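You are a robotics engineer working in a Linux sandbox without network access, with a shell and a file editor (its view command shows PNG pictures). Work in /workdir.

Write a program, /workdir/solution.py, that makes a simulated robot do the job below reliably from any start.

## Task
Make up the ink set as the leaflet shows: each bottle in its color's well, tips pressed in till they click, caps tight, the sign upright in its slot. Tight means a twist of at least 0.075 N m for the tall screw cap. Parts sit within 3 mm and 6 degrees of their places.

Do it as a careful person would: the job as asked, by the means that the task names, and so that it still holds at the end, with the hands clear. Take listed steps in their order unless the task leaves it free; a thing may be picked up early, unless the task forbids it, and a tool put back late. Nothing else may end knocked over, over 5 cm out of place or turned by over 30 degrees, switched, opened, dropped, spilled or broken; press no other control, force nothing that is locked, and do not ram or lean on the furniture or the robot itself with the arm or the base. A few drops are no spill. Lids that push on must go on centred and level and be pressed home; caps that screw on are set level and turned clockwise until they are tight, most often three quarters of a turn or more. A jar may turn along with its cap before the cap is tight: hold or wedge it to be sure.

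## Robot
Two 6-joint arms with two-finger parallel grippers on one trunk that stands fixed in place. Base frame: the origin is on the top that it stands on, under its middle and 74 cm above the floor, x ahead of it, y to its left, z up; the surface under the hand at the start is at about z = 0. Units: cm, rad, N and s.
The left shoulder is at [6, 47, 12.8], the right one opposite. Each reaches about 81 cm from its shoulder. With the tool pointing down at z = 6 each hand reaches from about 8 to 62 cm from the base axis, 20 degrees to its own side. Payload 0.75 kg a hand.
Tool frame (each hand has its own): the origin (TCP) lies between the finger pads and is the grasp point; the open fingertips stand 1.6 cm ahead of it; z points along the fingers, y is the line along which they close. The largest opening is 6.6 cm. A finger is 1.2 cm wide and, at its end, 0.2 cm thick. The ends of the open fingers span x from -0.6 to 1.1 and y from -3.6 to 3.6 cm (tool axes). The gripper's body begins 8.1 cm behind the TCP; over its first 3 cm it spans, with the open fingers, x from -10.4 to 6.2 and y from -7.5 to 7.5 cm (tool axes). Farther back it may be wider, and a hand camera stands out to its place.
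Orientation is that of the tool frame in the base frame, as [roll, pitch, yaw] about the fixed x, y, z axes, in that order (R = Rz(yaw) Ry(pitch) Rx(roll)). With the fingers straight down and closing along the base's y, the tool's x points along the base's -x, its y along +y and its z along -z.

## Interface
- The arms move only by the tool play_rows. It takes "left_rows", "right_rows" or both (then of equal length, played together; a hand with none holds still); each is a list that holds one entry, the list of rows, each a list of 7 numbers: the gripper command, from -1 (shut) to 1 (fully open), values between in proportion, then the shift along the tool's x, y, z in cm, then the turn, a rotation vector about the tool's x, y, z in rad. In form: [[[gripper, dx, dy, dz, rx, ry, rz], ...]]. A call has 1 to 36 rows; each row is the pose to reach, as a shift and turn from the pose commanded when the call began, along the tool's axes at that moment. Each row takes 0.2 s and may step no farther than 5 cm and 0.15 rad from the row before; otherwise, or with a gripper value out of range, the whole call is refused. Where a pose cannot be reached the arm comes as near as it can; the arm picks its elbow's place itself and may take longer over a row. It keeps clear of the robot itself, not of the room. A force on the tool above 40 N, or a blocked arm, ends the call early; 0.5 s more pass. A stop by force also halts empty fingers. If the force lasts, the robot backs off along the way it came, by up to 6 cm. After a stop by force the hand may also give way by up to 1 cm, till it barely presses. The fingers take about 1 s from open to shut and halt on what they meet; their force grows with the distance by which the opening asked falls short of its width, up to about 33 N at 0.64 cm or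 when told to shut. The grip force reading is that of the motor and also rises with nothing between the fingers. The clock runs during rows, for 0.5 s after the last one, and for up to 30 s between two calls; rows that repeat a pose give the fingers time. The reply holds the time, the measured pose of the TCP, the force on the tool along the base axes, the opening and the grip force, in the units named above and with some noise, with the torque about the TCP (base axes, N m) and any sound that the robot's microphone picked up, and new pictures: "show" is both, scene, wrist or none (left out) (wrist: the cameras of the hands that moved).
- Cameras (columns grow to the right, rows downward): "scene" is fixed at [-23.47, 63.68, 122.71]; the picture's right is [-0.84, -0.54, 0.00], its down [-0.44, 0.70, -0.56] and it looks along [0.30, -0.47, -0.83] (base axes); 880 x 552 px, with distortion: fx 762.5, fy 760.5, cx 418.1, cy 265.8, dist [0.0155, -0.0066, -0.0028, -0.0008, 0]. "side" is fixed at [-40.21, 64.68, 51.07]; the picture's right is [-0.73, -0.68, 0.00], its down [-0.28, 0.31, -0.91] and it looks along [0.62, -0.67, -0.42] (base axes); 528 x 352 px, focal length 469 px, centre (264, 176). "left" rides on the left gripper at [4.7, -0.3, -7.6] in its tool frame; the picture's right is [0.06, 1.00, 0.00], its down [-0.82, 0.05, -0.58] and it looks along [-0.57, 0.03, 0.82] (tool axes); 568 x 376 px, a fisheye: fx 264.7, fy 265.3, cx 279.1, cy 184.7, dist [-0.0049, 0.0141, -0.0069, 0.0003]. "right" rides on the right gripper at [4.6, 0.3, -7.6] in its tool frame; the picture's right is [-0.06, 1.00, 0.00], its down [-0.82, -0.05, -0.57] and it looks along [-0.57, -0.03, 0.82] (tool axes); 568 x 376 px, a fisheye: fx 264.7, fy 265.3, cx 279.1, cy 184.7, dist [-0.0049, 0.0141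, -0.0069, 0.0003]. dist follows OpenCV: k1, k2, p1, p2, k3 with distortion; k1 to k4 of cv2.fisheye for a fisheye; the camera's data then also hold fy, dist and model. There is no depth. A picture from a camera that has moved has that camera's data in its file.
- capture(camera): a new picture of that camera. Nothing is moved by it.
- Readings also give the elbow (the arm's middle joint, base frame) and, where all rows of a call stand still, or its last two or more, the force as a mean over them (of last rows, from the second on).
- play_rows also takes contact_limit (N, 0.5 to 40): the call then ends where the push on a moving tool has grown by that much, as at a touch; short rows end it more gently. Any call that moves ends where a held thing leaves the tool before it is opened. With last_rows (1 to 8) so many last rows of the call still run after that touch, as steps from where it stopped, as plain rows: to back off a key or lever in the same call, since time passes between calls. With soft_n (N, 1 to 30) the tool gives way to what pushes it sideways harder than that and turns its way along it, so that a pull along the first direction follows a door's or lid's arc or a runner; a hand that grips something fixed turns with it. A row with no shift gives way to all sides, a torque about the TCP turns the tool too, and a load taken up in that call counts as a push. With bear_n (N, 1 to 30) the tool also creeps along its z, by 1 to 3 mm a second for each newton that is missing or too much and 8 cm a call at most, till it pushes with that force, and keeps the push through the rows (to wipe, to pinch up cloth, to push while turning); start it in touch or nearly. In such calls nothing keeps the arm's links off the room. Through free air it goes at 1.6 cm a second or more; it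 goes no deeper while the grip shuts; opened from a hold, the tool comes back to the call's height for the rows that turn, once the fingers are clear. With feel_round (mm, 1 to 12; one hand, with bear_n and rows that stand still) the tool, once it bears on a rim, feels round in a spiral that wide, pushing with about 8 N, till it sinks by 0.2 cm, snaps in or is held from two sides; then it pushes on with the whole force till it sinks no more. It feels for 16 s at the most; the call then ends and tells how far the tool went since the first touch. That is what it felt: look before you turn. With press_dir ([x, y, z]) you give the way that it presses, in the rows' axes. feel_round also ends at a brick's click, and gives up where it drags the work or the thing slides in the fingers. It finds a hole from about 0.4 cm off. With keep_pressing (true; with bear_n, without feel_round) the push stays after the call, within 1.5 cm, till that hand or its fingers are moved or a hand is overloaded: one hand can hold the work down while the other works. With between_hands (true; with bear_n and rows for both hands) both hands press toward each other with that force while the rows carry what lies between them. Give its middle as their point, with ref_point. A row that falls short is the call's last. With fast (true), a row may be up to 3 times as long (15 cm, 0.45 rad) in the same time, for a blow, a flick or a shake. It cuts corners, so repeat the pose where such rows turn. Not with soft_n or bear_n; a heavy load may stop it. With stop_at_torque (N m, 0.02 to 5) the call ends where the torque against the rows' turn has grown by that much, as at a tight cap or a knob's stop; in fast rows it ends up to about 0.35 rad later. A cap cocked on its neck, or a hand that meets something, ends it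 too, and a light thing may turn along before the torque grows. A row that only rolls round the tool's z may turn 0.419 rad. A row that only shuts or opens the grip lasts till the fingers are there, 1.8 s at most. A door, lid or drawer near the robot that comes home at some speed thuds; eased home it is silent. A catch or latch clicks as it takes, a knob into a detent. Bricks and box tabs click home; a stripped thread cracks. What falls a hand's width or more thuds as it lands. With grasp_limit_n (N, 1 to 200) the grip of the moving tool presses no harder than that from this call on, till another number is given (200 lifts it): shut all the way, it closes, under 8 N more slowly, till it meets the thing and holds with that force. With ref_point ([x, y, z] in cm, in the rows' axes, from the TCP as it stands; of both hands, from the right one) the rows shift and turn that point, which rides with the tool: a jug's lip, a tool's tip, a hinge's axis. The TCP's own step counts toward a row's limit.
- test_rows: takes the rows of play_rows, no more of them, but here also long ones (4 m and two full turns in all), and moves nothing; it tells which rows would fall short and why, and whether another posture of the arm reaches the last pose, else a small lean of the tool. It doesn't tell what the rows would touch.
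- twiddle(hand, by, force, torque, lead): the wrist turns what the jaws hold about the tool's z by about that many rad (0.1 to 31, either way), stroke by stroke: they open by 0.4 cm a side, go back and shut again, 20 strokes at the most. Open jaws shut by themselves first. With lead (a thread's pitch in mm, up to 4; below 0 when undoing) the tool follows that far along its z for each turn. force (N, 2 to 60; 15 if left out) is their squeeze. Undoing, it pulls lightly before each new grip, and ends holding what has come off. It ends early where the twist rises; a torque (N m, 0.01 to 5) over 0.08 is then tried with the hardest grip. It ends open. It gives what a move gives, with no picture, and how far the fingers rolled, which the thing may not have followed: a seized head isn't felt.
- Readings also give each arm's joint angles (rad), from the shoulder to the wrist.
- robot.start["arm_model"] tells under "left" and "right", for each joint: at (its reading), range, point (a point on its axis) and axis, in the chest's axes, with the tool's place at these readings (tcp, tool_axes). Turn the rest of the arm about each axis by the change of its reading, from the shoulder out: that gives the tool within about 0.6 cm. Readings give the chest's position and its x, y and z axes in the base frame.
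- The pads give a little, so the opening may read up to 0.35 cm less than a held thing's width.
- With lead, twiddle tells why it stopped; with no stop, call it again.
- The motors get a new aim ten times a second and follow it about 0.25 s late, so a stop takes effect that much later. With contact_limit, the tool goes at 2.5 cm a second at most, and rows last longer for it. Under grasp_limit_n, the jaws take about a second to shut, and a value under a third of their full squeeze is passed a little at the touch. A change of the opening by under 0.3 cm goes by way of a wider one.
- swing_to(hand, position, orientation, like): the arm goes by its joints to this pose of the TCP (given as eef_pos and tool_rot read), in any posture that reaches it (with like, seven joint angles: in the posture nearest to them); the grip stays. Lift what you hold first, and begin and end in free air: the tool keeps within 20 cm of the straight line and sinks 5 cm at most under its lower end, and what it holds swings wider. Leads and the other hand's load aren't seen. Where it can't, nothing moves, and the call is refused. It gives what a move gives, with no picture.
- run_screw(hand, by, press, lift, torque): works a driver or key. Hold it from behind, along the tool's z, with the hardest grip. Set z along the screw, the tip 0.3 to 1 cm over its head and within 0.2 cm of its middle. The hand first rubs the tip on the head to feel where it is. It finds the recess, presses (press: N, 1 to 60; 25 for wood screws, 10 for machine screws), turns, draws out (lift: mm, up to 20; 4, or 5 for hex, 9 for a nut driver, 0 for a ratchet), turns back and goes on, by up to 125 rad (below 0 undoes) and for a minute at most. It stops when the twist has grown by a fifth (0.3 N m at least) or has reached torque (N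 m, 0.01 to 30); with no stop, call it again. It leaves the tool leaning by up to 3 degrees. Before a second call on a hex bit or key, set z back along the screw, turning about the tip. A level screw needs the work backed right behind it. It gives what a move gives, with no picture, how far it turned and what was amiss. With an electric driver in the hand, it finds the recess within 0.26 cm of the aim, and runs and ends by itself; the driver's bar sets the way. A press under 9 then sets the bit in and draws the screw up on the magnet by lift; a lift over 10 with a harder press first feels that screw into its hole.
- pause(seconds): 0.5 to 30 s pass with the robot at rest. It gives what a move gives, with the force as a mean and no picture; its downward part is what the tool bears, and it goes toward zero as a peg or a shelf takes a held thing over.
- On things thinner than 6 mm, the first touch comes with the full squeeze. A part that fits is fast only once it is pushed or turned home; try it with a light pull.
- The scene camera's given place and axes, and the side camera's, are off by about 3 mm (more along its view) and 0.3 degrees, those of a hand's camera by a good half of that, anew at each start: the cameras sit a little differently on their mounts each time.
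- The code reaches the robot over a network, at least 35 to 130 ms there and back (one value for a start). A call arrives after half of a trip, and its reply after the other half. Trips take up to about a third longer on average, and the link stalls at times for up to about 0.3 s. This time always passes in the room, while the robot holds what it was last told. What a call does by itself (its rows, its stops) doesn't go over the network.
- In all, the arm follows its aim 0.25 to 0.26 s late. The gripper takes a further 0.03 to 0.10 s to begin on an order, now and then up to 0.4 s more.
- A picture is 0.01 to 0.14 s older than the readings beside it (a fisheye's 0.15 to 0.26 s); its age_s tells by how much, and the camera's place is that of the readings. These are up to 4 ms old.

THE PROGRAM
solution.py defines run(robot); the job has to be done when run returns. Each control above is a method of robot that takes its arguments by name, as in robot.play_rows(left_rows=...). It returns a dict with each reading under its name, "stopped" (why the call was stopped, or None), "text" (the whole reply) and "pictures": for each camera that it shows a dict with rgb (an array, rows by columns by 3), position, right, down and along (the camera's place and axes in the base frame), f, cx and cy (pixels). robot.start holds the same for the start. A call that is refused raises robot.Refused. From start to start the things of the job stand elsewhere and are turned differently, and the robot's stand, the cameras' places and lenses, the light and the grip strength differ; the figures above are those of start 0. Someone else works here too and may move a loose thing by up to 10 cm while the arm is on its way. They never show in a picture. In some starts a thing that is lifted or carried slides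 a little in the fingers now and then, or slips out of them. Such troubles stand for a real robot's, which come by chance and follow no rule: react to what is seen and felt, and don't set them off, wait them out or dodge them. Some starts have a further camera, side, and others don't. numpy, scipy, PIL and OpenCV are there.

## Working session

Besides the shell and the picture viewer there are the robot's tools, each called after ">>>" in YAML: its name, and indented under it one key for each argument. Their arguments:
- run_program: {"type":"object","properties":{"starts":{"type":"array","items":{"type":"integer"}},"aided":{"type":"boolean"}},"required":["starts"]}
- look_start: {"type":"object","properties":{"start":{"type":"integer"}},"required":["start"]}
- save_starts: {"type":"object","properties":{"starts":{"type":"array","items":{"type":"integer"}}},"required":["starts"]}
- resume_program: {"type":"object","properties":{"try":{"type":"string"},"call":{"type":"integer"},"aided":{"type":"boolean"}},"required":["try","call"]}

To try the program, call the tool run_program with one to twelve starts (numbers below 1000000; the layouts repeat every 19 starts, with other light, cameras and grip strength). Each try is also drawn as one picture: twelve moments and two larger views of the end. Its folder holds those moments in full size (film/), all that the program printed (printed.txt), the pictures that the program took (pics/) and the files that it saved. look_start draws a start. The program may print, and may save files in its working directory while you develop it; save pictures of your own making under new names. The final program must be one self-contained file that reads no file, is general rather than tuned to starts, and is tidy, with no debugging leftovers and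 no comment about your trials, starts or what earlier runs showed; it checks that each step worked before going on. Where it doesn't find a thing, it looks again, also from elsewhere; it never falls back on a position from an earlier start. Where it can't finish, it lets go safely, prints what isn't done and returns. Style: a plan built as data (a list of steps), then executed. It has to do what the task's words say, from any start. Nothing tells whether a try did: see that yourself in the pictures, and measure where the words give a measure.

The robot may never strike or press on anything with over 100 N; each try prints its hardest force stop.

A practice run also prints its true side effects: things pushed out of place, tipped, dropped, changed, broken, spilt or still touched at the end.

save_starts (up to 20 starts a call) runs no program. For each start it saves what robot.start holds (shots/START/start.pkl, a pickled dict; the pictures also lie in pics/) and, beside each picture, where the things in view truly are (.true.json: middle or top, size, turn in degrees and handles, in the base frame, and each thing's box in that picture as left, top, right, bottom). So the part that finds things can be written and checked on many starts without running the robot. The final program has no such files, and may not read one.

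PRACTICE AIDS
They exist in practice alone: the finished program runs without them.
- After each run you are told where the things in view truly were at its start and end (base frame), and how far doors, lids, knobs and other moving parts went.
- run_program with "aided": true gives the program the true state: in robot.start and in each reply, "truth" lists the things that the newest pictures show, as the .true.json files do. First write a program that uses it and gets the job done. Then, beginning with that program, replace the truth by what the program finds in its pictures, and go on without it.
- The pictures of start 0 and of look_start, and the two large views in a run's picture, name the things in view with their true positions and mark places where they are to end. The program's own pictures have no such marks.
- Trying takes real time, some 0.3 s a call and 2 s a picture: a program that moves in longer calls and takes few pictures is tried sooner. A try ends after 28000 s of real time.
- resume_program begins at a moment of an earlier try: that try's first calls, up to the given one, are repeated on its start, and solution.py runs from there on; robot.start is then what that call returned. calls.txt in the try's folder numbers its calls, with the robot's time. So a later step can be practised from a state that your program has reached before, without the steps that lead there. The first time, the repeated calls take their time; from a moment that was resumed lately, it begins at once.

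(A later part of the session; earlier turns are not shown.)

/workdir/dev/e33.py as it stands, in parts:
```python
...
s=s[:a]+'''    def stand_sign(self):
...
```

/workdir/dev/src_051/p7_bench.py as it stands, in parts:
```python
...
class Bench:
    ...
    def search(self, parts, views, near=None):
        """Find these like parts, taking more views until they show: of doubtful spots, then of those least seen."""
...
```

```bash
cd /workdir/dev; W=150 ./tr 052_start777518 425 500
```

```text
[433 786s] closed tip 1.34
[433 786s] slip [1.35 2.72 0.22 -0.28 1.07 -2.08]
[434 787s] travel right 0 0 1.9 [0.79 0.16 1.74 0.53 0.92 2.02]
[436 793s] tray [-0.06 -0.29] sum [0.16 -0.54] -0.26
[436 793s] travel left 0 0 1.9 [1.35 0.02 1.89 -0.61 0.69 0.96]
[438 799s] tray [0.25 0.12] sum [0.41 -0.42] 0.0
[438 799s] travel left 0 0 1.9 [0.1 -0.45 1.9 0. 1.6 0.]
[439 804s] inhand+ tip (0.32, '[-0.4 -0.02 -0.59 -0. 0.01 -0.]') (0.54, '[0.98 0.04 -3.8 0. 0.09 0.]') 23 err[-0.4 1.7 -3.4] tilt 0/0 err[-0.4 0.2 0.2
[439 804s] SLID
[441 807s] tray [-0.63 -0.24] sum [-0.21 -0.66] -0.4
[441 807s] inhand tip (0.52, '[-0.01 0.02 -0.04 0. -0.04 0.]') 14 err[-0.3 -0.5 0.5] tilt 2/1 err[-0.3 -0.5 0.5] tilt 2/1 
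[445 811s] push 0.15 N 0.5 [0.49 5.49 -3.38 -0.23 1.82 -0.24] [0.07 0.6] [-6.2, -6.3, 1.2] 1.34
[446 812s] push 0.25 N 3.9 [0.2 7.88 -4.17 -2.12 2.02 -4.11] [0.38 0.41] [-3.7, -4.0, 6.6] 1.34
[447 813s] push 0.37 N 8.2 [1.99 8.81 -4.83 -15.01 1.59 3.45] [0.6 -0.43] [0.2, 2.1, 10.6] 1.34
[448 813s] push 0.48 N 12.8 [3.66 9.01 -5.33 -31.21 3.38 4.91] [0.64 -1.86] [-2.3, 2.1, 15.7] 1.34
[449 814s] push 0.5 N 18.6 [5.89 7.01 -4.95 -44.91 3.24 6.4] [0.59 -2.85] [-0.2, 4.1, 25.0] 1.34
[449 814s] LOWERED tip [-0.02 -0.03 0.] [0.3 -3.43 2.7 -2.22 -1.22 2.24]
[452 817s] tray [0. 0.02] sum [-0.21 -0.64] -0.46
[452 817s] travel left 0 0 1.9 [1.35 0.03 1.9 -0.62 0.68 0.98]
[454 823s] tray [0.67 0.13] sum [0.45 -0.52] 0.03
[454 823s] travel left 0 0 1.9 [0.1 -0.45 1.9 0. 1.6 0.]
[455 828s] inhand+ tip (0.46, '[-0.09 0.03 0.16 0.01 -0.03 0.]') (0.52, '[-0.63 -0.02 -0.64 -0. -3.73 -0.]') 22 err[-1.1 -0.2 0.4] tilt 2/2 err[-1.1 -
[455 828s] SLID
[457 831s] tray [-0.71 0.04] sum [-0.25 -0.48] -0.42
[457 831s] inhand tip (0.55, '[-0.05 -0.01 0.09 -0. 0.01 -0.]') 15 err[-0.5 0. 0.6] tilt 2/4 err[-0.5 0.1 0.5] tilt 2/4 
[463 837s] BLOCKED
[465 839s] push -0.01 N 3.2 [-0.23 0.6 -3.56 -8.56 4.89 3.44] [0.13 -0.45] [-8.1, -8.1, 11.8] 1.37
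[466 840s] push 0.02 N 7.8 [-0.82 0.96 -5.22 -17.34 5.8 2.72] [0.88 -1.28] [-6.3, -7.8, 21.2] 1.37
[467 840s] push 0.06 N 14.2 [0.05 -2.14 -4.99 -38.63 6.5 5.8] [1.2 -3.41] [-3.7, -5.6, 31.1] 1.37
[468 842s] ! play_rows {'stopped': 'stopped in row 1 (right hand): the force on the tool passed its limit at 48 N (the readings are from after the sto
[468 842s] push 0.32 N 20.3 [-2.51 -4.66 -4.18 -74.49 22.74 14.29] [0.13 -9.03] [-3.4, -2.8, 2.1] 1.37
[468 842s] LOWERED tip [-0.01 -0.03 0.] [1.54 -9.16 12.25 -1.72 -0.95 2.22]
[471 845s] STEP yellow tip clicked in cpu 155
[471 845s] PICK tip right tilt 0 cost 1.76 [12.76 -34.16 1.63] U -> [-3.38 -7. 8.72] U
[471 845s] travel right 0 0 1.9 [0.36 0.24 1.79 -0.06 1.19 -0.87]
[473 852s] confirm tip 0.39 17 [-0.34 -0.31 0.04 0. 0. -0.] err[-0.6 -0.4 0.4] tilt 0/0 
[475 854s] confirm tip 0.71 20 [-0.12 -0.18 0.05 0. 0. 0.] err[-0.7 -0.6 0.4] tilt 0/0 
[479 859s] closed tip 1.34
[479 859s] slip [-0.34 -0.05 -0.57 -0.15 -0.57 0.65]
[480 860s] travel right 0 0 1.9 [1.1 0.36 1.31 -0.06 1.56 -0.12]
[482 864s] tray [0.3 -0.21] sum [0.04 -0.7] -0.06
[482 864s] travel left 0 0 1.9 [0.79 -0.09 2.17 0.89 0.71 -1.36]
[484 870s] travel left 0 0 1.9 [0.1 -0.45 1.9 0. 1.6 0.]
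[485 874s] inhand+ tip (0.57, '[0. -0.09 -0.56 -0.01 -0. 0.]') 21 err[-0.6 0.2 -0.9] tilt 0/1 err[-0.6 0.1 -0.4] tilt 0/1 
[487 876s] tray [-0.01 0.49] sum [0.03 -0.21] -0.09
[487 876s] inhand tip (0.66, '[0.07 0.02 -0.09 0. 0.05 -0.]') 15 err[-0. 0.1 -0.4] tilt 1/1 err[-0.1 0.1 -0.3] tilt 1/1 
[491 880s] push 0.24 N 1.7 [0.57 3.75 2.35 -0.5 -1.47 0.66] [-0.36 -0.35] [0.6, -0.8, 4.3] 1.32
[492 881s] push 0.41 N 5.1 [0.04 6.55 3.74 0.77 -1.72 0.1] [-0.6 -0.72] [-1.8, -2.7, 4.9] 1.32
[493 882s] push 0.58 N 8.0 [0.75 10.44 3.53 -1.42 -1.85 3.04] [-0.5 -0.84] [-2.2, -4.8, 9.9] 1.32
[494 883s] push 0.79 N 10.7 [0.44 14.62 4.23 -1.83 -3.35 2.96] [-0.31 -0.97] [0.9, 2.5, 11.8] 1.32
[495 884s] ! play_rows {'heard': 'snap'}
[495 884s] push 1.06 N 12.3 [0.3 20.57 4.08 -0.57 -3.12 2.7] [-0.61 -1.09] [1.3, 3.4, 15.1] 1.32
[495 884s] LOWERED tip [-0.02 -0.04 0.] [-0.82 -0.81 -1.17 0.08 0.22 -0.]
[498 887s] STEP green cap tight cpu 157
[498 887s] PICK cap left tilt 0 cost 1.65 [-14.19 0.39 3.26] U -> [3.4 7.03 8.72] U
[498 887s] travel right 0 0 1.9 [0.1 -0.45 1.9 0. 1.6 0.]
[499 893s] travel left 0 3 1.9 [1.36 0.47 1.36 0.02 1.35 -0.2]
```

```bash
cd /workdir/dev; cat t41.py; cat tr; ls ../runs | awk -F_ '{print $1}' | sort | uniq -c | tail -22 | tr '\n' ' '; cat src/p9_plan.py
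```

```text
import glob,re,sys,numpy as np
tot={}
for f in sorted(sum([glob.glob(f'/workdir/runs/{g}_*/trace.txt') for g in sys.argv[1:]],[])):
    L=open(f).read().splitlines();cur=[];snap=False;name=None;ih=None
    def flush():
        global cur
        if cur:
            k=cur[0][0].split()[-1];t=tot.setdefault(k,[0,0]);t[0]+=1
            if len(cur)>1 or (k=='tip' and not cur[-1][3]):
                t[1]+=1;print(f.split('/')[-2],cur[0][1],cur[0][0],len(cur),' | '.join(f'{c[2]} {"snap" if c[3] else ""} ih{c[4]}' for c in cur[:3]))
        cur=[]
    for l in L:
        l=re.sub(r' +',' ',l).replace('[ ','[').replace(' ]',']')
        if 'snap' in l: snap=True
        if ' inhand ' in l: ih=l[l.rfind('err')+3:].strip();snap=False
        if 'PICK' in l or 'STEP' in l: flush()
        m=re.match(r'\[(\d+) .*LOWERED (.*?) (\[.*?\]) (\[.*?\])',l)
        if m and m[3]!='[0. 0. 0.]': cur.append((m[2],m[1],np.round([float(x) for x in m[4][1:-1].split()][:3],1),snap,ih))
    flush()
print(tot)
#!/bin/bash
# tr run from to [exclude regex]
awk -F'[[ ]' -v a=$2 -v b=$3 '$2>=a && $2<=b' /workdir/runs/$1/trace.txt | grep -Ev "${4:-follow|settle| view }" | sed -E 's/ +/ /g; s/\[ /[/g; s/ \]/]/g' | cut -c1-${W:-170}
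      1 031       1 032       1 033       1 034       1 035       8 036       6 037       4 038       2 039       1 040      12 041       3 042       4 043      10 044       8 045       6 046       5 047       3 048       4 049       5 050      10 051      10 052 

# ---------------------------------------------------------------------------------------------
# The plan
# ---------------------------------------------------------------------------------------------

Step = namedtuple("Step", "goal action arguments needs")
ATTEMPTS = 8


def make_plan():
    """The leaflet's steps in its order, each taken through the wells from left to right."""
    inks = sorted(COLOURS, key=lambda name: (-COLOURS[name].well[1], -COLOURS[name].well[0]))
    return [Step("tray found", Job.find_station, (), None),
            Step("table surveyed", Job.survey, (), "tray found"),
            Step("parts out of tight corners", Job.clear_corners, (), "table surveyed"),
            *(Step(f"{ink} bottle in its well", Job.seat_bottle, (ink,), "table surveyed") for ink in inks),
            *(Step(f"{ink} tip clicked in", Job.press_tip_in, (ink,), f"{ink} bottle in its well") for ink in inks),
            *(Step(f"{ink} cap tight", Job.screw_cap_on, (ink,), f"{ink} tip clicked in") for ink in inks),
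            Step("sign in its slot", Job.stand_sign, (), "table surveyed"),
            Step("hands clear", Job.clear_hands, (), "tray found")]


def carry_out(job, step):
    """Take a step, and take it again after trouble.  Tells whether it has worked."""
    troubles = Trouble, job.robot.Refused, ValueError  # the last is raised by a fit with nothing to go on
    job.setbacks, attempts = [], 0
    while attempts < ATTEMPTS:
        try:
            TRACE("STEP", step.goal, CHECKPOINT(job, step))
            step.action(job, *step.arguments)
            return True
        except troubles as trouble:
            print(f"{step.goal}: {trouble}")
            TRACE("TROUBLE", trouble, _tb.format_exc() if isinstance(trouble, ValueError) else "")
            attempts += getattr(trouble, "attempts_used", 1)
            with contextlib.suppress(*troubles):
                job.recover(trouble)
    return False


def run(robot):
    job, done = Job(robot), {None}
    for step in make_plan():
        if step.needs in done and carry_out(job, step):
            done.add(step.goal)
        else:
            print(f"Not done: {step.goal}")
```

```bash
cd /workdir/dev; cat src/p7_bench.py; cat src/p6_planning.py
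```

```text
# ---------------------------------------------------------------------------------------------
# The bench: what stands where, getting about, looking and searching
# ---------------------------------------------------------------------------------------------

# Poses (place, facing, tilt) of the right hand, mirrored for the left: over the tray for calibrating,
# and in the robot's base frame for a first survey of the table.
CALIBRATION_POSES = [((-5, -8, 19), 1.0, 0), ((-5, -3, 17), -0.2, 0.1), ((-2, -10, 18), 2.2, 0.35)]
SURVEY_POSES = [((22, -28, 19), 2.9, 0), ((13, -27, 19), -0.2, 0), ((33, -30, 19), -0.1, 0), ((44, -38, 19), 1.4, 0)]

# Places in the tool frame at which the hand's camera has a good view of a thing.
STAND_OFFS = [(0, 0, 11), (0, 0, 14), (0, 0, 18), (-9, 0, 12), (-15, 0, 12)]

# How far the tray may slide and turn on the board between two looks.
TRAY_SLIP = np.array([0.15, 0.15, 0.012])

# Heights to which a hand may rise at the start and at the end of its way, lowest first.
LIFTS = sorted(itertools.product((0, 3, 6, 10, 15), repeat=2), key=sum)


class Bench:
    def __init__(self, robot):
        self.robot = robot
        self.arms = [Arm(robot, "left"), Arm(robot, "right")]
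        self.base, self.board, self.fixed = np.eye(4), np.eye(4), []
        self.bottles = {name: Part(f"{name} bottle", BOTTLE, bottle_edges(colour), bottle_contrast(colour), 0.4)
                        for name, colour in COLOURS.items()}
        self.tips = [Part("tip", TIP, tip_edges, tip_contrast, 0.43) for _ in COLOURS]
        self.caps = [Part("cap", CAP, cap_edges, cap_contrast, 0.66) for _ in COLOURS]
        self.sign = Part("sign", SIGN, sign_edges, cap_contrast, 0.5)
        self.parts = [*self.bottles.values(), *self.caps, *self.tips, self.sign]
        self.false_leads = []  # where a part seemed to be, but was not to be had

    def solids(self, *left_out):
        parts = [part for part in self.parts if part.pose is not None and part not in left_out]
        return self.fixed + [solid for part in parts for solid in moved(part.pose, part.kind.solids)]

    def loose_parts(self):
        return [part for part in self.parts if part.pose is not None and not part.fitted and part is not self.sign]

    def other(self, arm):
        return self.arms[arm is self.arms[0]]

    def table_cells(self, step):
        """Spots on the table that a hand can reach."""
        cells = flat_grid(60, 60, step)
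        own = apply(inverse(self.base), cells)
        reach = np.min([np.linalg.norm(own[:, :2] - arm.shoulder[:2], axis=1) for arm in self.arms], axis=0)
        return clear_of(self.fixed, cells[(own[:, 0] > -2) & (np.abs(own[:, 1]) < 53) & (reach < 66), :2], 0.35)

    def free_spots(self, part):
        """Level spots with room around them, on which a part can be set down."""
        if part is self.sign:
            return []
        cells = clear_of(self.solids(part), self.table_cells(2), 4.5)
        around = floor_height(cells[:, None] + circle(4.5, 0, 8)[:, :2])
        ahead = apply(inverse(self.base), np.c_[cells, around[:, 0]])[:, 0]
        cells = cells[(np.ptp(around, axis=1) == 0) & (ahead > 12)]
        points = np.c_[cells, floor_height(cells) + 1]
        room = Obstacles(self.solids(part)).distances(points).min(0)
        reach = np.array([np.linalg.norm(points - arm.place, axis=1) for arm in self.arms])
        scores = np.minimum(room, 8) - 0.1 * np.linalg.norm(points - part.middle, axis=1) + 2 * (reach.max(0) < 56)
        scores -= 0.3 * np.maximum(np.abs(reach.min(0) - 40) - 8, 0)
        return [spot for spot, _ in itertools.islice(peaks(scores + 100, cells, 9, 0), 10)]

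    # Getting about

    def travel(self, arm, goal):
        """Take a hand to these joint readings by the lowest way that is clear of everything."""
        other = self.other(arm)
        obstacles = Obstacles(FLOORS + self.solids(arm.part) + other.limbs() + other.hand())
        openings = [arm.opening] if arm.part else [arm.opening, arm.asked_opening]
        clouds = [HAND_POINTS, np.vstack([points for gap in openings for points in both_fingers(FINGER_POINTS, gap)])]
        if arm.part:
            clouds += [apply(arm.held @ solid.pose, skin(-solid.half, solid.half)) for solid in arm.part.kind.solids]

        def room(q):
            tool = arm.tool_at(q)
            return min(arm_room(arm, q), *(obstacles.clearance(apply(tool, cloud)) for cloud in clouds))

        def way(start, end, needed):
            for up, down in LIFTS:
                corners = [start, *[arm.lifted(start, up)][:up], *[arm.lifted(end, down)][:down], end]
                path = [q for here, there in zip(corners, corners[1:]) for q in arm.line_to(there, here)]
                if all(room(q) > needed for q in path):
                    TRACE("travel", arm.side, up, down, round(needed, 1), end)
                    return path
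            return []

        margins = min(room(arm.q), room(goal), 2.2) - np.array([0.3, 1.2] if goal is HOME else [0.3])
        postures = arm.lifted(goal, 6), arm.lifted(arm.q, 6), HOME
        detours = [[np.where(JOINT[WAIST], waist, q)] for waist in (0.9, 0.1, 1.4) for q in postures]
        for margin, stops in itertools.product(margins, [[], *detours]):
            legs = [way(start, end, margin) for start, end in zip((arm.q, *stops), (*stops, goal))]
            if all(legs):
                return arm.follow([q for leg in legs for q in leg])
        raise NoWay(f"the {arm.side} hand has no clear way")

    def go_home(self, arm):
        if np.abs(arm.q - HOME).max() > 0.1 and not arm.part:
            self.travel(arm, HOME)

    def visit(self, arm, goal):
        self.go_home(self.other(arm))
        self.travel(arm, goal)

    # Looking

    def look(self, arm):
        arm.play([arm.aim], show="wrist")
        if arm.side not in arm.reply["pictures"]:
            raise Trouble(f"the {arm.side} camera gave no picture")
        if arm.part:
            arm.part.pose = arm.tool @ arm.held
        other = self.other(arm)
        other.note(arm.reply)
        at_work = floor_height(arm.tool[:2, 3]) == TRAY_Z and (arm.part or any(part.fitted for part in self.parts))
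        slip = TRAY_SLIP * (X if arm.part is self.sign else 1)  # over the slot, neither end of the tray is in sight
        view, tray = arm.view(arm.reply["pictures"][arm.side], arm.limbs() + other.limbs() + other.hand(), self.board,
                              self.solids()[len(STATION):], slip if at_work else 0)
        self.follow_tray(tray, view)
        return view

    def follow_tray(self, tray, view):
        """The world frame goes with the tray, so when that has slid, everything else shifts the other way."""
        back = inverse(tray)
        self.base, self.board, view.pose = back @ self.base, back @ self.board, back @ view.pose
        for arm in self.arms:
            arm.base = self.base
        for part in self.parts:
            if part.pose is not None and not part.fitted:
                part.pose = back @ part.pose
        abs(tray[0, 3]) > 1e-6 and TRACE("  tray", tray[:2, 3] * 10, "sum", -self.board[:2, 3] * 10, round(-57 * heading(self.board[:, 0]), 2))

    def look_at(self, point, side):
        """Have a free hand look closely at a point, as nearly from this side as can be.  Gives one view or none."""
        choices = []
        for arm, facing, tilt, place in itertools.product(self.arms, ANY_TURN, (0, 0.25, 0.5, 0.75), STAND_OFFS):
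            tool = shift(*point) @ pointing_down(facing, tilt) @ inverse(shift(*place))
            q = arm.joints_for(tool, 0.1) if tool[2, 3] > 10.3 and not arm.part else None
            if q is not None:
                sight = apply(tool, arm.mount[:3, 3]) - point
                cost = 0.05 * np.linalg.norm(sight) + 0.03 * np.abs(q - arm.q).sum() - unit(sight) @ side
                choices.append((cost, arm, q))
        solids = self.solids() + [solid for arm in self.arms if arm.part for solid in arm.limbs() + arm.hand()]
        blockers = Obstacles([solid for solid in solids if Obstacles([solid]).clearance(point[None]) > 0.2])
        obstacles, hand = Obstacles(FLOORS + solids), np.vstack([HAND_POINTS, *both_fingers(FINGER_POINTS, WIDEST)])
        for _, arm, q in sorted(choices, key=lambda choice: choice[0]):
            tool = arm.tool_at(q)
            if (not blockers.hide(apply(tool, arm.mount[:3, 3]), point[None])[0]
                    and obstacles.clearance(apply(tool, hand)) > 2.2 and arm_room(arm, q) > 2):
                with contextlib.suppress(NoWay):
                    arm.asked_opening = WIDEST
                    self.visit(arm, q)
                    return [self.look(arm)]
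        return []

    def look_round(self, point, side):
        return self.look_at(point, side) + self.look_at(point, -side)

    def room_pictures(self):
        for name in ("scene", "side"):
            if name in self.robot.start["pictures"]:
                yield self.robot.capture(camera=name)["pictures"][name]

    def fixed_views(self):
        """Views of the room's cameras, with the arms out of the way."""
        for arm in self.arms:
            self.go_home(arm)
        robot = [solid for arm in self.arms for solid in arm.limbs() + arm.hand()]
        views = []
        for picture in self.room_pictures():
            view = View(picture, self.base @ camera_pose(picture), np.ones(3), robot)
            view.whiten()
            spread = np.diag([0.8, 0.8, 0.5, 0.006, 0.006, 0.01])
            place_view(view, self.board, np.zeros(3), spread, self.solids()[len(STATION):])
            views.append(view)
        return views

    def find_station(self):
        """Find the tray by its coloured wells: in the room's cameras, or else in those of the hands."""
        for arm in self.arms:
            arm.follow(arm.line_to(HOME))
        guesses = np.array([shift(32 + x, y) @ turn(Z * yaw) for x, y, _ in flat_grid(16, 16, 0.8)
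                            for yaw in np.linspace(-0.3, 0.3, 7)])
        hand_pictures = [self.robot.start["pictures"][arm.side] for arm in self.arms]
        for picture in itertools.chain(self.room_pictures(), hand_pictures):
            view = View(picture, camera_pose(picture), np.ones(3))
            view.pose = inverse(best_well_match(view, guesses)[0]) @ view.pose
            fit, _ = place_view(view, self.board, np.zeros(3), np.diag([0.8, 0.8, 0.3, 0.005, 0.005, 0.05]))
            TRACE("station", (camera_pose(picture) @ inverse(view.pose))[:3, 3], fit.share)
            if fit.share > 0.3:
                break
        else:
            raise Trouble("the tray is not to be seen")
        tray = levelled(camera_pose(picture) @ inverse(view.pose))
        self.base = inverse(shift(*tray[:3, 3]) if view.fisheye else tray)  # a hand's own heading is not known yet
        for arm in self.arms:
            arm.base = self.base
        feet = [solid for arm in self.arms for solid in arm.foot()]
        self.fixed = STATION + FIXTURES + WALLS + moved(self.base, MAST) + feet
        self.sign.pose = SIGN_IN_HOLDER

    def survey(self):
        """Calibrate both arms on the tray, and look the table over."""
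        views = []
        for arm in self.arms:
            arm.calibrate_mount(self.robot.start["pictures"][arm.side])
            for frame, poses in ((np.eye(4), CALIBRATION_POSES), (self.base, SURVEY_POSES)):
                for (x, y, z), facing, tilt in poses:
                    q = arm.joints_for(frame @ shift(x, y * arm.sign, z) @ pointing_down(facing * arm.sign, tilt))
                    if q is not None and arm_room(arm, q) > 2:
                        with contextlib.suppress(Trouble):
                            self.visit(arm, q)
                            views.append(self.look(arm))
        views += self.fixed_views()
        for _, alike in itertools.groupby([part for part in self.parts if part.pose is None], lambda part: part.name):
            self.search(list(alike), views)

    def search(self, parts, views, near=None):
        """Find these like parts, taking more views until they show: of doubtful spots, then of those least seen."""
        part, missing, visited = parts[0], list(parts), []
        for attempt in range(14):
            cells, rough = self.table_cells(0.4), self.table_cells(2)
            if near is not None and self.distrust(near) < 2:
                radius = 12 + attempt ** 2 / 2
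                cells, rough = (grid[np.linalg.norm(grid - near[:2], axis=1) < radius] for grid in (cells, rough))
            doubts = []
            for pose, score, weight in sightings(views, part, cells, self.solids(), len(missing) + 3 + attempt):
                middle = middle_of(part.kind, pose)
                taken = Obstacles(self.solids()).clearance(middle[None]) < 0.6 * part.kind.radius
                if taken or len(doubts) == len(missing):
                    continue
                score -= 0.15 * part.sure * self.distrust(middle) * max(1 - attempt / 10, 0)
                inspected = any(np.linalg.norm(middle - spot) < 3 for spot in visited)
                TRACE("sighting", part.name, middle, "LU"[int(is_upright(pose))], inspected, round(score, 2), round(weight), ERROR(part, pose))
                if weight > 16 and (score > 0.85 * part.sure if inspected else score > part.sure and is_upright(pose)):
                    missing.pop().pose = pose
                elif score > 0.55 * part.sure and not inspected:
                    doubts.append((middle, X if abs(pose[2, 2]) > 0.5 else pose[:3, 2]))
            if not missing:
                return
            for spot, side in doubts or [(self.least_seen(clear_of(self.solids(), rough, 0.35), views, visited), X)]:
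                TRACE("search", part.name, len(missing), spot, len(doubts))
                visited.append(spot)
                views += self.look_round(spot, side)

    def distrust(self, point):
        return sum(np.linalg.norm((point - lead)[:2]) < 2.5 for lead in self.false_leads)

    def least_seen(self, cells, views, visited):
        points = np.c_[cells, floor_height(cells) + 1]
        cover = sum(view.sees(points, view.blockers(self.solids())) * (view.scale(points) / 12) ** 2 for view in views)
        cover = cover + sum(np.linalg.norm(points - old, axis=1) < 6 for old in visited)
        near = np.linalg.norm(cells[:, None] - cells, axis=-1) < 6
        return points[(near @ (np.exp(-cover) * np.ones(len(cells)))).argmax()]


# ---------------------------------------------------------------------------------------------
# Choosing grips
# ---------------------------------------------------------------------------------------------

TILT_STEP = np.radians(7.5)
TILTS = [TILT_STEP * count for count in sorted(range(-19, 20), key=abs)]

# A hold is a part's pose, spun so that the grip applies to it.  A move takes a part from one hold to another.
Hold = namedtuple("Hold", "cost pose")
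Move = namedtuple("Move", "cost arm grip source target")
# The joint readings of a grip that has led to trouble, and what that adds to its cost.
Setback = namedtuple("Setback", "arm q penalty")


def grip_pose(kind, tilt):
    """The tool in a part's frame, with the fingers at this angle to its axis."""
    return shift(z=kind.grip + 0.25 * abs(np.sin(2 * tilt))) @ pointing_down(0, tilt) @ inverse(shift(*kind.pad))


def arm_room(arm, q):
    """How far the arm stays from the walls and the mast, and its hand from its own forearm and foot."""
    elbow, wrist, tool = arm.links(q)
    forearm = np.linspace(elbow[:3, 3], wrist[:3, 3], 8)
    bends = apply(arm.base, [apply(elbow, -X * UPPER_ARM[0]), *forearm])
    bracket, core = apply(tool, box_corners(*HAND_BLOCKS[2])), apply(tool, HAND_CORE)
    return min(Obstacles(WALLS).clearance(bends, 9) - 3.5,
               Obstacles(MAST).clearance(forearm, 9) - 4,
               Obstacles([rod(forearm[0], forearm[-1], 3)]).clearance(bracket, 9),
               Obstacles([post(0, 0, 6, shift(*arm.shoulder[:2]))]).clearance(core, 20) - 12.2)


class NoGrip(Trouble):
    """A part cannot be gripped where it is."""


class GripPlanner:
    def __init__(self, arms, part, solids, setbacks=()):
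        self.arms, self.kind, self.jaws, self.setbacks = arms, part.kind, part.jaws, setbacks
        self.things, self.floors = Obstacles(solids), Obstacles(FLOORS)
        self.known = {}

    def strain(self, arm, tool):
        """How awkward this pose of the open hand is; infinite if it is out of reach or has no room."""
        q = arm.joints_for(tool, 0.06) if tool[2, 2] < -0.45 else None
        if q is None or q[ELBOW] < 0.45:
            return np.inf
        body = apply(tool, HAND_POINTS)
        fingers = apply(tool, np.vstack(both_fingers(FINGER_POINTS, self.jaws)))
        if self.floors.clearance(fingers) < 0.03 or self.floors.clearance(body) < 0.5:
            return np.inf
        room = min(self.things.clearance(fingers, 1.5), self.things.clearance(body, 2.0) - 0.5, arm_room(arm, q) - 1.8)
        if room < 0.2 or arm_room(arm, arm.lifted(q, 6)) < 0:
            return np.inf
        low = fingers[fingers[:, 2] < BOARD_Z]
        if len(low):
            room = min(room, Obstacles(FLOORS[1:]).clearance(low) + 0.1)  # beside the board's edge
        penalty = sum(old.penalty for old in self.setbacks if old.arm is arm and np.linalg.norm(q - old.q) < 0.3)
        return (penalty + 0.4 / room + 0.6 / (q[ELBOW] - 0.2) + max(0, q[ELBOW] - 2.4) + max(0, q[WAIST] - 1.9)
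                + 2 * max(0, 0.7 - q[WRIST]) + 0.1 * abs(q[FOREARM]) + 0.02 * q[ROLL] ** 2)

    def hold(self, arm, pose, tilt):
        key = arm.side, pose.tobytes(), tilt
            spun = [pose @ turn(Z * spin) for spin in self.kind.spins]
            self.known[key] = cheapest(Hold(self.strain(arm, one @ grip_pose(self.kind, tilt)), one)
                                       for one in spun if abs(one[2, 1]) < 0.25)

    def can_grip(self, pose):
        return any(self.hold(arm, pose, tilt) for tilt in TILTS for arm in self.arms)

    def move(self, source, target, steepest):
        best = None
        for tilt, arm in itertools.product(TILTS, self.arms):
            cost = 1.2 * abs(tilt) + tilt ** 2 if target[2, 2] > 0.9 else 0.1 * abs(np.cos(tilt))
            if abs(tilt) <= steepest and not (best and best.cost < cost + 0.5):
                first = self.hold(arm, source, tilt)
                second = first and self.hold(arm, target, tilt)
                if second:
                    cost += first.cost + second.cost
                    best = cheapest([best, Move(cost, arm, grip_pose(self.kind, tilt), first.pose, second.pose)])
        return best

    def first_move(self, source, goal, spots):
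        """The first move on the shortest way to a goal, which may set the part down on free spots meanwhile."""
        upright = [standing(*spot) for spot in spots]
        fallen = [lying(self.kind, *spot, yaw) for spot in spots for yaw in ANY_TURN[::2]]
        for stops in itertools.chain([()], zip(upright + fallen), itertools.product(fallen, upright)):
            moves = []
            for start, end in zip((source, *stops), (*stops, goal)):
                moves.append(all(moves) and self.move(start, end, 0.7 if end is goal else np.pi))
            if all(moves):
                return moves[0], not stops
        raise NoGrip(f"there is no room to grip the {self.kind.name}")


def cheapest(choices):
    possible = [choice for choice in choices if choice and choice.cost < np.inf]
    return min(possible, key=lambda choice: choice.cost, default=None)
```

```bash
cd /workdir/dev; python t41.py 036 037 038 041 042 043 044 045 052 | grep -E " tip |^\{" | cut -c1-230; cat x_drop.py
```

```text
041_start114 376 tip 1 [ 0.7 -1.6 -0.9]  ih[-0. 1.6 -6.4] tilt 2/1
041_start124 457 tip 1 [-1.1 -3.4  3.3]  ih[-0.1 2. -2.2] tilt 1/2
052_start319970 372 tip 2 [-1.   3.8  3.6]  ih[0.5 -1.7 -1.8] tilt 1/2 | [-0.4  2.  -1. ] snap ih[0.4 -0.8 -1.1] tilt 1/1
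052_start319970 418 tip 3 [-0.4 -1.3  0.6]  ih[-0.3 0.5 -1.2] tilt 1/2 | [-0.1 -3.7 13.6]  ih[-0.6 -0.4 -1.] tilt 1/1 | [-0.2 -1.8 12.7]  ih[-0.7 0.8 -1.1] tilt 1/2
052_start319970 504 tip 3 [ 0.4 -2.2 -5.7]  ih[-0.8 0.6 -0.3] tilt 2/2 | [ 0.3 -0.6 -3.3]  ih[-0.9 0.4 -0.9] tilt 2/1 | [ 0.3  0.8 -4. ]  ih[-0.6 0.8 -1.5] tilt 1/1
052_start319970 574 tip 3 [-0.9 -1.4 -6.5]  ih[-0.4 0.2 -1.1] tilt 1/1 | [-0.8 -1.8 -5. ]  ih[-0.9 -0.3 -0.3] tilt 1/1 | [-0.8 -1.3 -6.3]  ih[-1.2 -0.4 -0.6] tilt 2/1
052_start319970 645 tip 3 [ 0.2 -1.  -8.8]  ih[-1.1 0.5 -0.7] tilt 2/2 | [-0.2 -0.6 -9.2]  ih[-0.2 1.2 -1.7] tilt 1/2 | [-0.4 -1.  -4.7]  ih[-1.1 0.6 -1.8] tilt 2/2
052_start319970 723 tip 3 [-0.4 -1.2 -5.8]  ih[-1.3 -0.3 -1.1] tilt 2/2 | [ 0.8  1.  -5.6]  ih[-1.5 -0.5 -0.9] tilt 1/1 | [ 0.5 -0.5 -4.7]  ih[-0.3 0.4 -1.1] tilt 2/1
052_start319970 799 tip 3 [ -0.7  -1.6 -11.3]  ih[-0.8 -0.3 -0.4] tilt 1/2 | [-1.2 -2.7 -4.1]  ih[-1. 0.3 -1.3] tilt 1/2 | [-1.4 -1.1 -8.8]  ih[-0.8 0.7 -1.3] tilt 1/2
052_start319970 871 tip 3 [-0.5 -2.1 -9.1]  ih[-0.5 -0.3 -1.1] tilt 1/1 | [ 0.5 -0.9 -5.1]  ih[-0.4 0.1 -1.] tilt 2/1 | [-0.  -1.2 -6.4]  ih[-0.9 0.3 -1.4] tilt 1/1
052_start319970 945 tip 3 [-0.3 -0.1 -7. ]  ih[-0.9 0.3 -0.9] tilt 1/1 | [-0.4 -2.7 -7.2]  ih[-0.7 -0.4 0.6] tilt 2/2 | [-0.4 -0.9 -7.8]  ih[-1.6 -0.8 0.4] tilt 2/2
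052_start777518 449 tip 2 [ 0.3 -3.4  2.7]  ih[-0.3 -0.5 0.5] tilt 2/1 | [ 1.5 -9.2 12.2] snap ih[-0.5 0.1 0.5] tilt 2/4
{'bottle': [264, 105], 'tip': [265, 12], 'cap': [243, 13], 'sign': [107, 36]}
import re as _re, os as _os
_tr=Job.travel;_dropped=set();_rng=np.random.default_rng(int(_re.search(r'start(\d+)',_os.getcwd()).group(1)))
_co=carry_out;_goal=[None]
def carry_out(job,step):
    _goal[0]=step.goal;return _co(job,step)
def _travel(self,arm,goal):
    if arm.part and _goal[0] not in _dropped and arm.part is not self.sign:
        _dropped.add(_goal[0]);f=arm.follow
        def fol(path,rest=1):
            del arm.follow
            k=max(1,int(_rng.uniform(0,1)*len(path)));f(path[:k]);print('DROP',_rec.n,arm.part.name,arm.tool[:3,3]);TRACE('DROP',arm.part.name,arm.tool[:3,3])
            arm.set_jaws(arm.opening+0.8);arm.set_jaws(0)
            if path[k:]: f(path[k:])
        arm.follow=fol
    _tr(self,arm,goal)
Job.travel=_travel
```

```bash
cd /workdir/dev; cat > t51.py <<'EOF'
import glob,re,sys,numpy as np
rows=[]
for f in sorted(sum([glob.glob(f'/workdir/runs/{g}_*/trace.txt') for g in sys.argv[1:]],[])):
    last=None;snap=False;tilt=None
    for l in open(f).read().splitlines():
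        l=re.sub(r' +',' ',l).replace('[ ','[').replace(' ]',']')
        if 'snap' in l: snap=True
        if ' inhand ' in l: snap=False
        m=re.search(r'PICK tip (\w+) tilt (-?\d+)',l)
        if m: tilt=int(m[2])
        m=re.search(r'push (\S+) N (\S+) \[(.*?)\] \[(.*?)\] \[(.*?)\]',l)
        if m: last=(float(m[1]),float(m[2]),np.hypot(*map(float,m[4].split())),float(m[5].split(',')[2]))
        m=re.match(r'\[(\d+) .*LOWERED tip (\[.*?\]) \[(.*?)\]',l)
        if m and m[2]!='[0. 0. 0.]': rows.append((snap,tilt,float(m[3].split()[2]),*last))
a=np.array(rows,float);s=a[a[:,0]>0]
print(len(a),len(s))
for i,n in enumerate('tilt short sunk N side Fz'.split()): print(n,np.percentile(s[:,i+1],[0,2,10,50,90,98,100]).round(1))
print(a[a[:,0]==0].round(1))
EOF
python t51.py 041 042 043 044 045 052
```

```text
228 200
tilt [-38. -38.   0.   0.  15.  23.  30.]
short [-3.2 -1.9 -1.1 -0.4  0.6  1.5 12.2]
sunk [0.3 0.7 0.7 0.9 1.  1.1 1.3]
N [ 6.   6.8  8.9 11.4 14.3 16.9 20.3]
side [0.1 0.1 0.3 0.8 2.4 5.1 9. ]
Fz [ 2.1  8.2  9.8 12.7 16.4 19.3 21.8]
[[  0.  -38.   -0.9   1.   16.5   1.7  22.6]
 [  0.   15.    3.3   0.5  17.8   2.4  20.2]
 [  0.    7.    3.6   0.3  18.5   2.5  15.2]
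 [  0.   15.    0.6   0.9  17.2   1.   21.9]
 [  0.   15.   13.6   0.1  17.    2.8  29.8]
 [  0.   15.   12.7   0.2  17.5   2.1  36.7]
 [  0.   15.   -5.7   1.4   0.    2.1  -1.2]
 [  0.   15.   -3.3   1.3   1.8   0.5   2.6]
 [  0.   15.   -4.    1.3   1.4   0.9   2.9]
 [  0.   15.   -6.5   1.4   0.    1.4  -3. ]
 [  0.   15.   -5.    1.4   0.    1.8  -1.3]
 [  0.   15.   -6.3   1.6   0.    1.1   0.1]
 [  0.   15.   -8.8   1.6   4.1   1.    3.2]
 [  0.   15.   -9.2   1.7   1.8   0.4   1.6]
 [  0.   15.   -4.7   1.4   0.7   0.6   0.4]
 [  0.   15.   -5.8   1.5   0.8   1.4   0.1]
 [  0.   15.   -5.6   1.4   0.2   1.   -0.6]
 [  0.   15.   -4.7   1.4   0.8   0.7   1.7]
 [  0.   15.  -11.3   2.    0.    1.7   1.9]
 [  0.   15.   -4.1   1.3   0.4   3.3  -0.1]
 [  0.   15.   -8.8   1.7   2.    0.6   3.5]
 [  0.   15.   -9.1   1.5   0.2   1.3   0.8]
 [  0.   15.   -5.1   1.4   1.4   1.    1.4]
 [  0.   15.   -6.4   1.5   0.3   0.6   1.7]
 [  0.   15.   -7.    1.5   0.    0.4  -2.4]
 [  0.   15.   -7.2   1.7   0.7   2.4  -0.8]
 [  0.   15.   -7.8   1.5   0.6   0.5  -1.8]
 [  0.  -38.    2.7   0.5  18.6   2.9  25. ]]
```

```bash
cd /workdir/dev; ls ../runs/052_start448336 | head -20; grep -n "STEP" ../runs/052_start319970/trace.txt | cut -c1-70 | head -16; grep -n "STEP.*tip" ../runs/052_start777518/trace.txt | cut -c1-70;  grep -n "STEP.*tip" ../runs/052_start448336/trace.txt | cut -c1-70; grep -E "LOWERED tip|snap" ../runs/052_start448336/trace.txt | sed -E 's/ +/ /g' | cut -c1-110; W=170 ./tr 052_start319970 355 390; cat build.py
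```

```text
calls.txt
film
film.png
keep.pkl
log.pkl
pics
printed.txt
solution.py
states.pkl
trace.txt
1:[0 0s] STEP tray found cpu 1
5:[3 7s] STEP table surveyed cpu 1
119:[59 224s] STEP parts out of tight corners cpu 100
120:[59 224s] STEP green bottle in its well cpu 101
171:[88 280s] STEP red bottle in its well cpu 103
240:[127 335s] STEP blue bottle in its well cpu 106
295:[158 379s] STEP orange bottle in its well cpu 108
379:[205 445s] STEP purple bottle in its well cpu 112
438:[238 498s] STEP yellow bottle in its well cpu 114
540:[292 574s] STEP green tip clicked in cpu 122
585:[317 614s] STEP red tip clicked in cpu 125
634:[344 653s] STEP blue tip clicked in cpu 127
721:[393 722s] STEP orange tip clicked in cpu 131
869:[483 844s] STEP orange tip clicked in cpu 137
983:[552 938s] STEP orange tip clicked in cpu 143
1102:[623 1033s] STEP orange tip clicked in cpu 148
526:[288 564s] STEP green tip clicked in cpu 139
569:[312 602s] STEP red tip clicked in cpu 142
623:[342 646s] STEP blue tip clicked in cpu 145
671:[369 691s] STEP orange tip clicked in cpu 148
721:[397 732s] STEP purple tip clicked in cpu 150
853:[471 845s] STEP yellow tip clicked in cpu 155
527:[287 546s] STEP green tip clicked in cpu 142
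575:[314 585s] STEP red tip clicked in cpu 145
627:[344 629s] STEP blue tip clicked in cpu 147
681:[375 672s] STEP orange tip clicked in cpu 150
730:[403 710s] STEP purple tip clicked in cpu 152
775:[429 748s] STEP yellow tip clicked in cpu 154
[311 582s] ! play_rows {'heard': 'snap'}
[311 582s] LOWERED tip [-0.03 0.03 0. ] [-0.17 -0.18 -0.71 0.27 0.43 -0.23]
[341 626s] ! play_rows {'heard': 'snap'}
[341 626s] LOWERED tip [-0.02 -0.04 0. ] [-0.5 -3.13 0.08 -1.14 0.35 -0.05]
[372 668s] ! play_rows {'heard': 'snap'}
[372 668s] LOWERED tip [-0.02 -0.03 0. ] [-0.98 -2.05 -1.39 -0.84 -0.03 0.39]
[400 707s] ! play_rows {'heard': 'snap'}
[400 707s] LOWERED tip [-0.02 -0.04 0. ] [-0.53 -1.23 -1.13 -0.73 0.41 -0.25]
[426 745s] ! play_rows {'heard': 'snap'}
[426 745s] LOWERED tip [-0.02 -0.03 0. ] [-0.93 -1.09 -0.63 -0.22 0.77 0.06]
[454 786s] ! play_rows {'heard': 'snap'}
[454 786s] LOWERED tip [-0.02 -0.04 0. ] [-0.53 -0.51 -0.31 -0.55 0.08 0.23]
[355 670s] tray [0.03 -0.06] sum [-0.27 0.52] -0.28
[355 670s] travel right 0 0 1.9 [0.67 0.02 2.05 0.79 0.75 -1.43]
[357 676s] travel right 0 0 1.9 [0.1 -0.45 1.9 0. 1.6 0.]
[358 680s] inhand+ tip (0.47, '[0.43 -0.08 0.25 -0.01 -0.06 0.]') (0.53, '[-0.99 -0.09 2.39 -0.01 -0.2 0.]') 23 err[-0.2 -0.1 0.9] tilt 0/1 err[0.2 -1.3 -1.3] tilt 0/1 
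[358 680s] SLID
[360 682s] tray [-0.04 -0.17] sum [-0.32 0.35] -0.27
[360 682s] inhand tip (0.59, '[0.02 0. 0.03 -0.01 0.02 0.]') 16 err[0.5 -1.7 -1.7] tilt 1/2 err[0.5 -1.7 -1.8] tilt 1/2 
[368 691s] push 0.16 N 1.8 [-0.38 2.53 1.13 -0.56 0.09 0.6] [0.03 0.52] [0.1, -0.7, 4.8] 1.37
[369 692s] push 0.18 N 5.8 [-0.17 3.16 0.66 -0.68 1.02 0.75] [-0.1 0.56] [-1.2, 1.0, 7.2] 1.37
[370 692s] push 0.24 N 9.6 [-0.21 4.04 1.18 -0.94 1.67 0.73] [-0.21 0.88] [-0.8, 0.2, 12.5] 1.37
[371 693s] push 0.26 N 14.0 [-0.48 3.58 2.26 -1.23 2.42 -0.39] [-0.29 1.36] [2.3, -5.8, 18.6] 1.37
[372 694s] push 0.33 N 18.5 [-0.86 3.17 4.99 -1.94 3.88 0.25] [-0.61 2.45] [-1.5, 4.4, 15.2] 1.37
[372 694s] LOWERED tip [-0.02 0.03 0.] [-1. 3.81 3.59 0.86 -0.03 -0.33]
[375 697s] tray [0. 0.2] sum [-0.31 0.54] -0.33
[375 697s] travel right 0 0 1.9 [0.68 0.04 2.07 0.82 0.72 -1.47]
[377 703s] travel right 0 0 1.9 [0.1 -0.45 1.9 0. 1.6 0.]
[378 707s] inhand+ tip (0.4, '[-0.41 0.06 -0.22 0.02 0.05 -0.]') (0.51, '[1.12 0.08 -0.83 0.01 4.55 -0.]') 24 err[0.1 -0.9 -2.5] tilt 1/6 err[0.2 -0.9 -1.8] tilt 6/6 
[378 707s] SLID
[380 709s] tray [0.11 -0.08] sum [-0.2 0.46] -0.27
[380 709s] inhand tip (0.6, '[-0.12 0.07 0.01 0.01 -0.01 -0.]') 16 err[0.3 -0.7 -1.1] tilt 1/1 err[0.4 -0.8 -1.1] tilt 1/1 
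[385 715s] push 0.39 N 0 [-0.28 7.99 -1.22 -0.13 6.53 -0.68] [-0.64 1.21] [-7.2, 9.1, -2.6] 1.37
[386 715s] push 0.48 N 1.8 [-0.01 10.62 -2.13 -0.01 3.59 -0.39] [-0.3 0.44] [-1.4, 3.4, 2.8] 1.37
[387 716s] push 0.52 N 5.5 [-0.26 11.8 -2.03 0.25 0.18 -0.56] [0.15 -0.09] [-1.3, 0.4, 6.0] 1.37
[388 717s] push 0.64 N 8.7 [-0.38 13.67 -1.47 0.28 -0.24 -0.71] [0.13 0.05] [2.0, -3.2, 11.4] 1.37
[389 718s] push 0.81 N 11.3 [-0.57 16.95 -1.43 -0.66 1.51 -0.86] [0.07 0.65] [-3.6, 3.5, 10.8] 1.37
[390 719s] ! play_rows {'heard': 'snap'}
[390 719s] push 1.08 N 12.7 [-0.26 22.19 -1.61 -4.23 4.65 -1.41] [0.07 1.69] [4.1, -7.2, 14.7] 1.33
[390 719s] LOWERED tip [-0.02 0.02 0.] [-0.41 1.99 -0.99 1.2 0.79 -0.17]
"""build.py final | build.py [only=regex] [resume=try:call] [extra files]"""
import glob,sys,re
src=''.join(open(f).read() for f in sorted(glob.glob('/workdir/dev/src/p*.py')))
if sys.argv[1:]==['final']:
    src=''.join(l for l in src.splitlines(True) if 'TRACE(' not in l).rstrip()+'\n'
else:
    o=dict(a.split('=',1) for a in sys.argv[1:] if '=' in a);r=o.get('resume','').split(':')
    src+=''.join(open(f).read() for f in sys.argv[1:] if '=' not in f)+open('/workdir/dev/harness.py').read()
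    src+=f"_MOST={o.get('most',3)};_SECS={o.get('secs',2400)};_ONLY={o.get('only')!r};_RESUME={(r[0],int(r[1])) if r[0] else None}\n"
compile(src,'s','exec');open('/workdir/solution.py','w').write(src);print(len(src.splitlines()),'lines')
```

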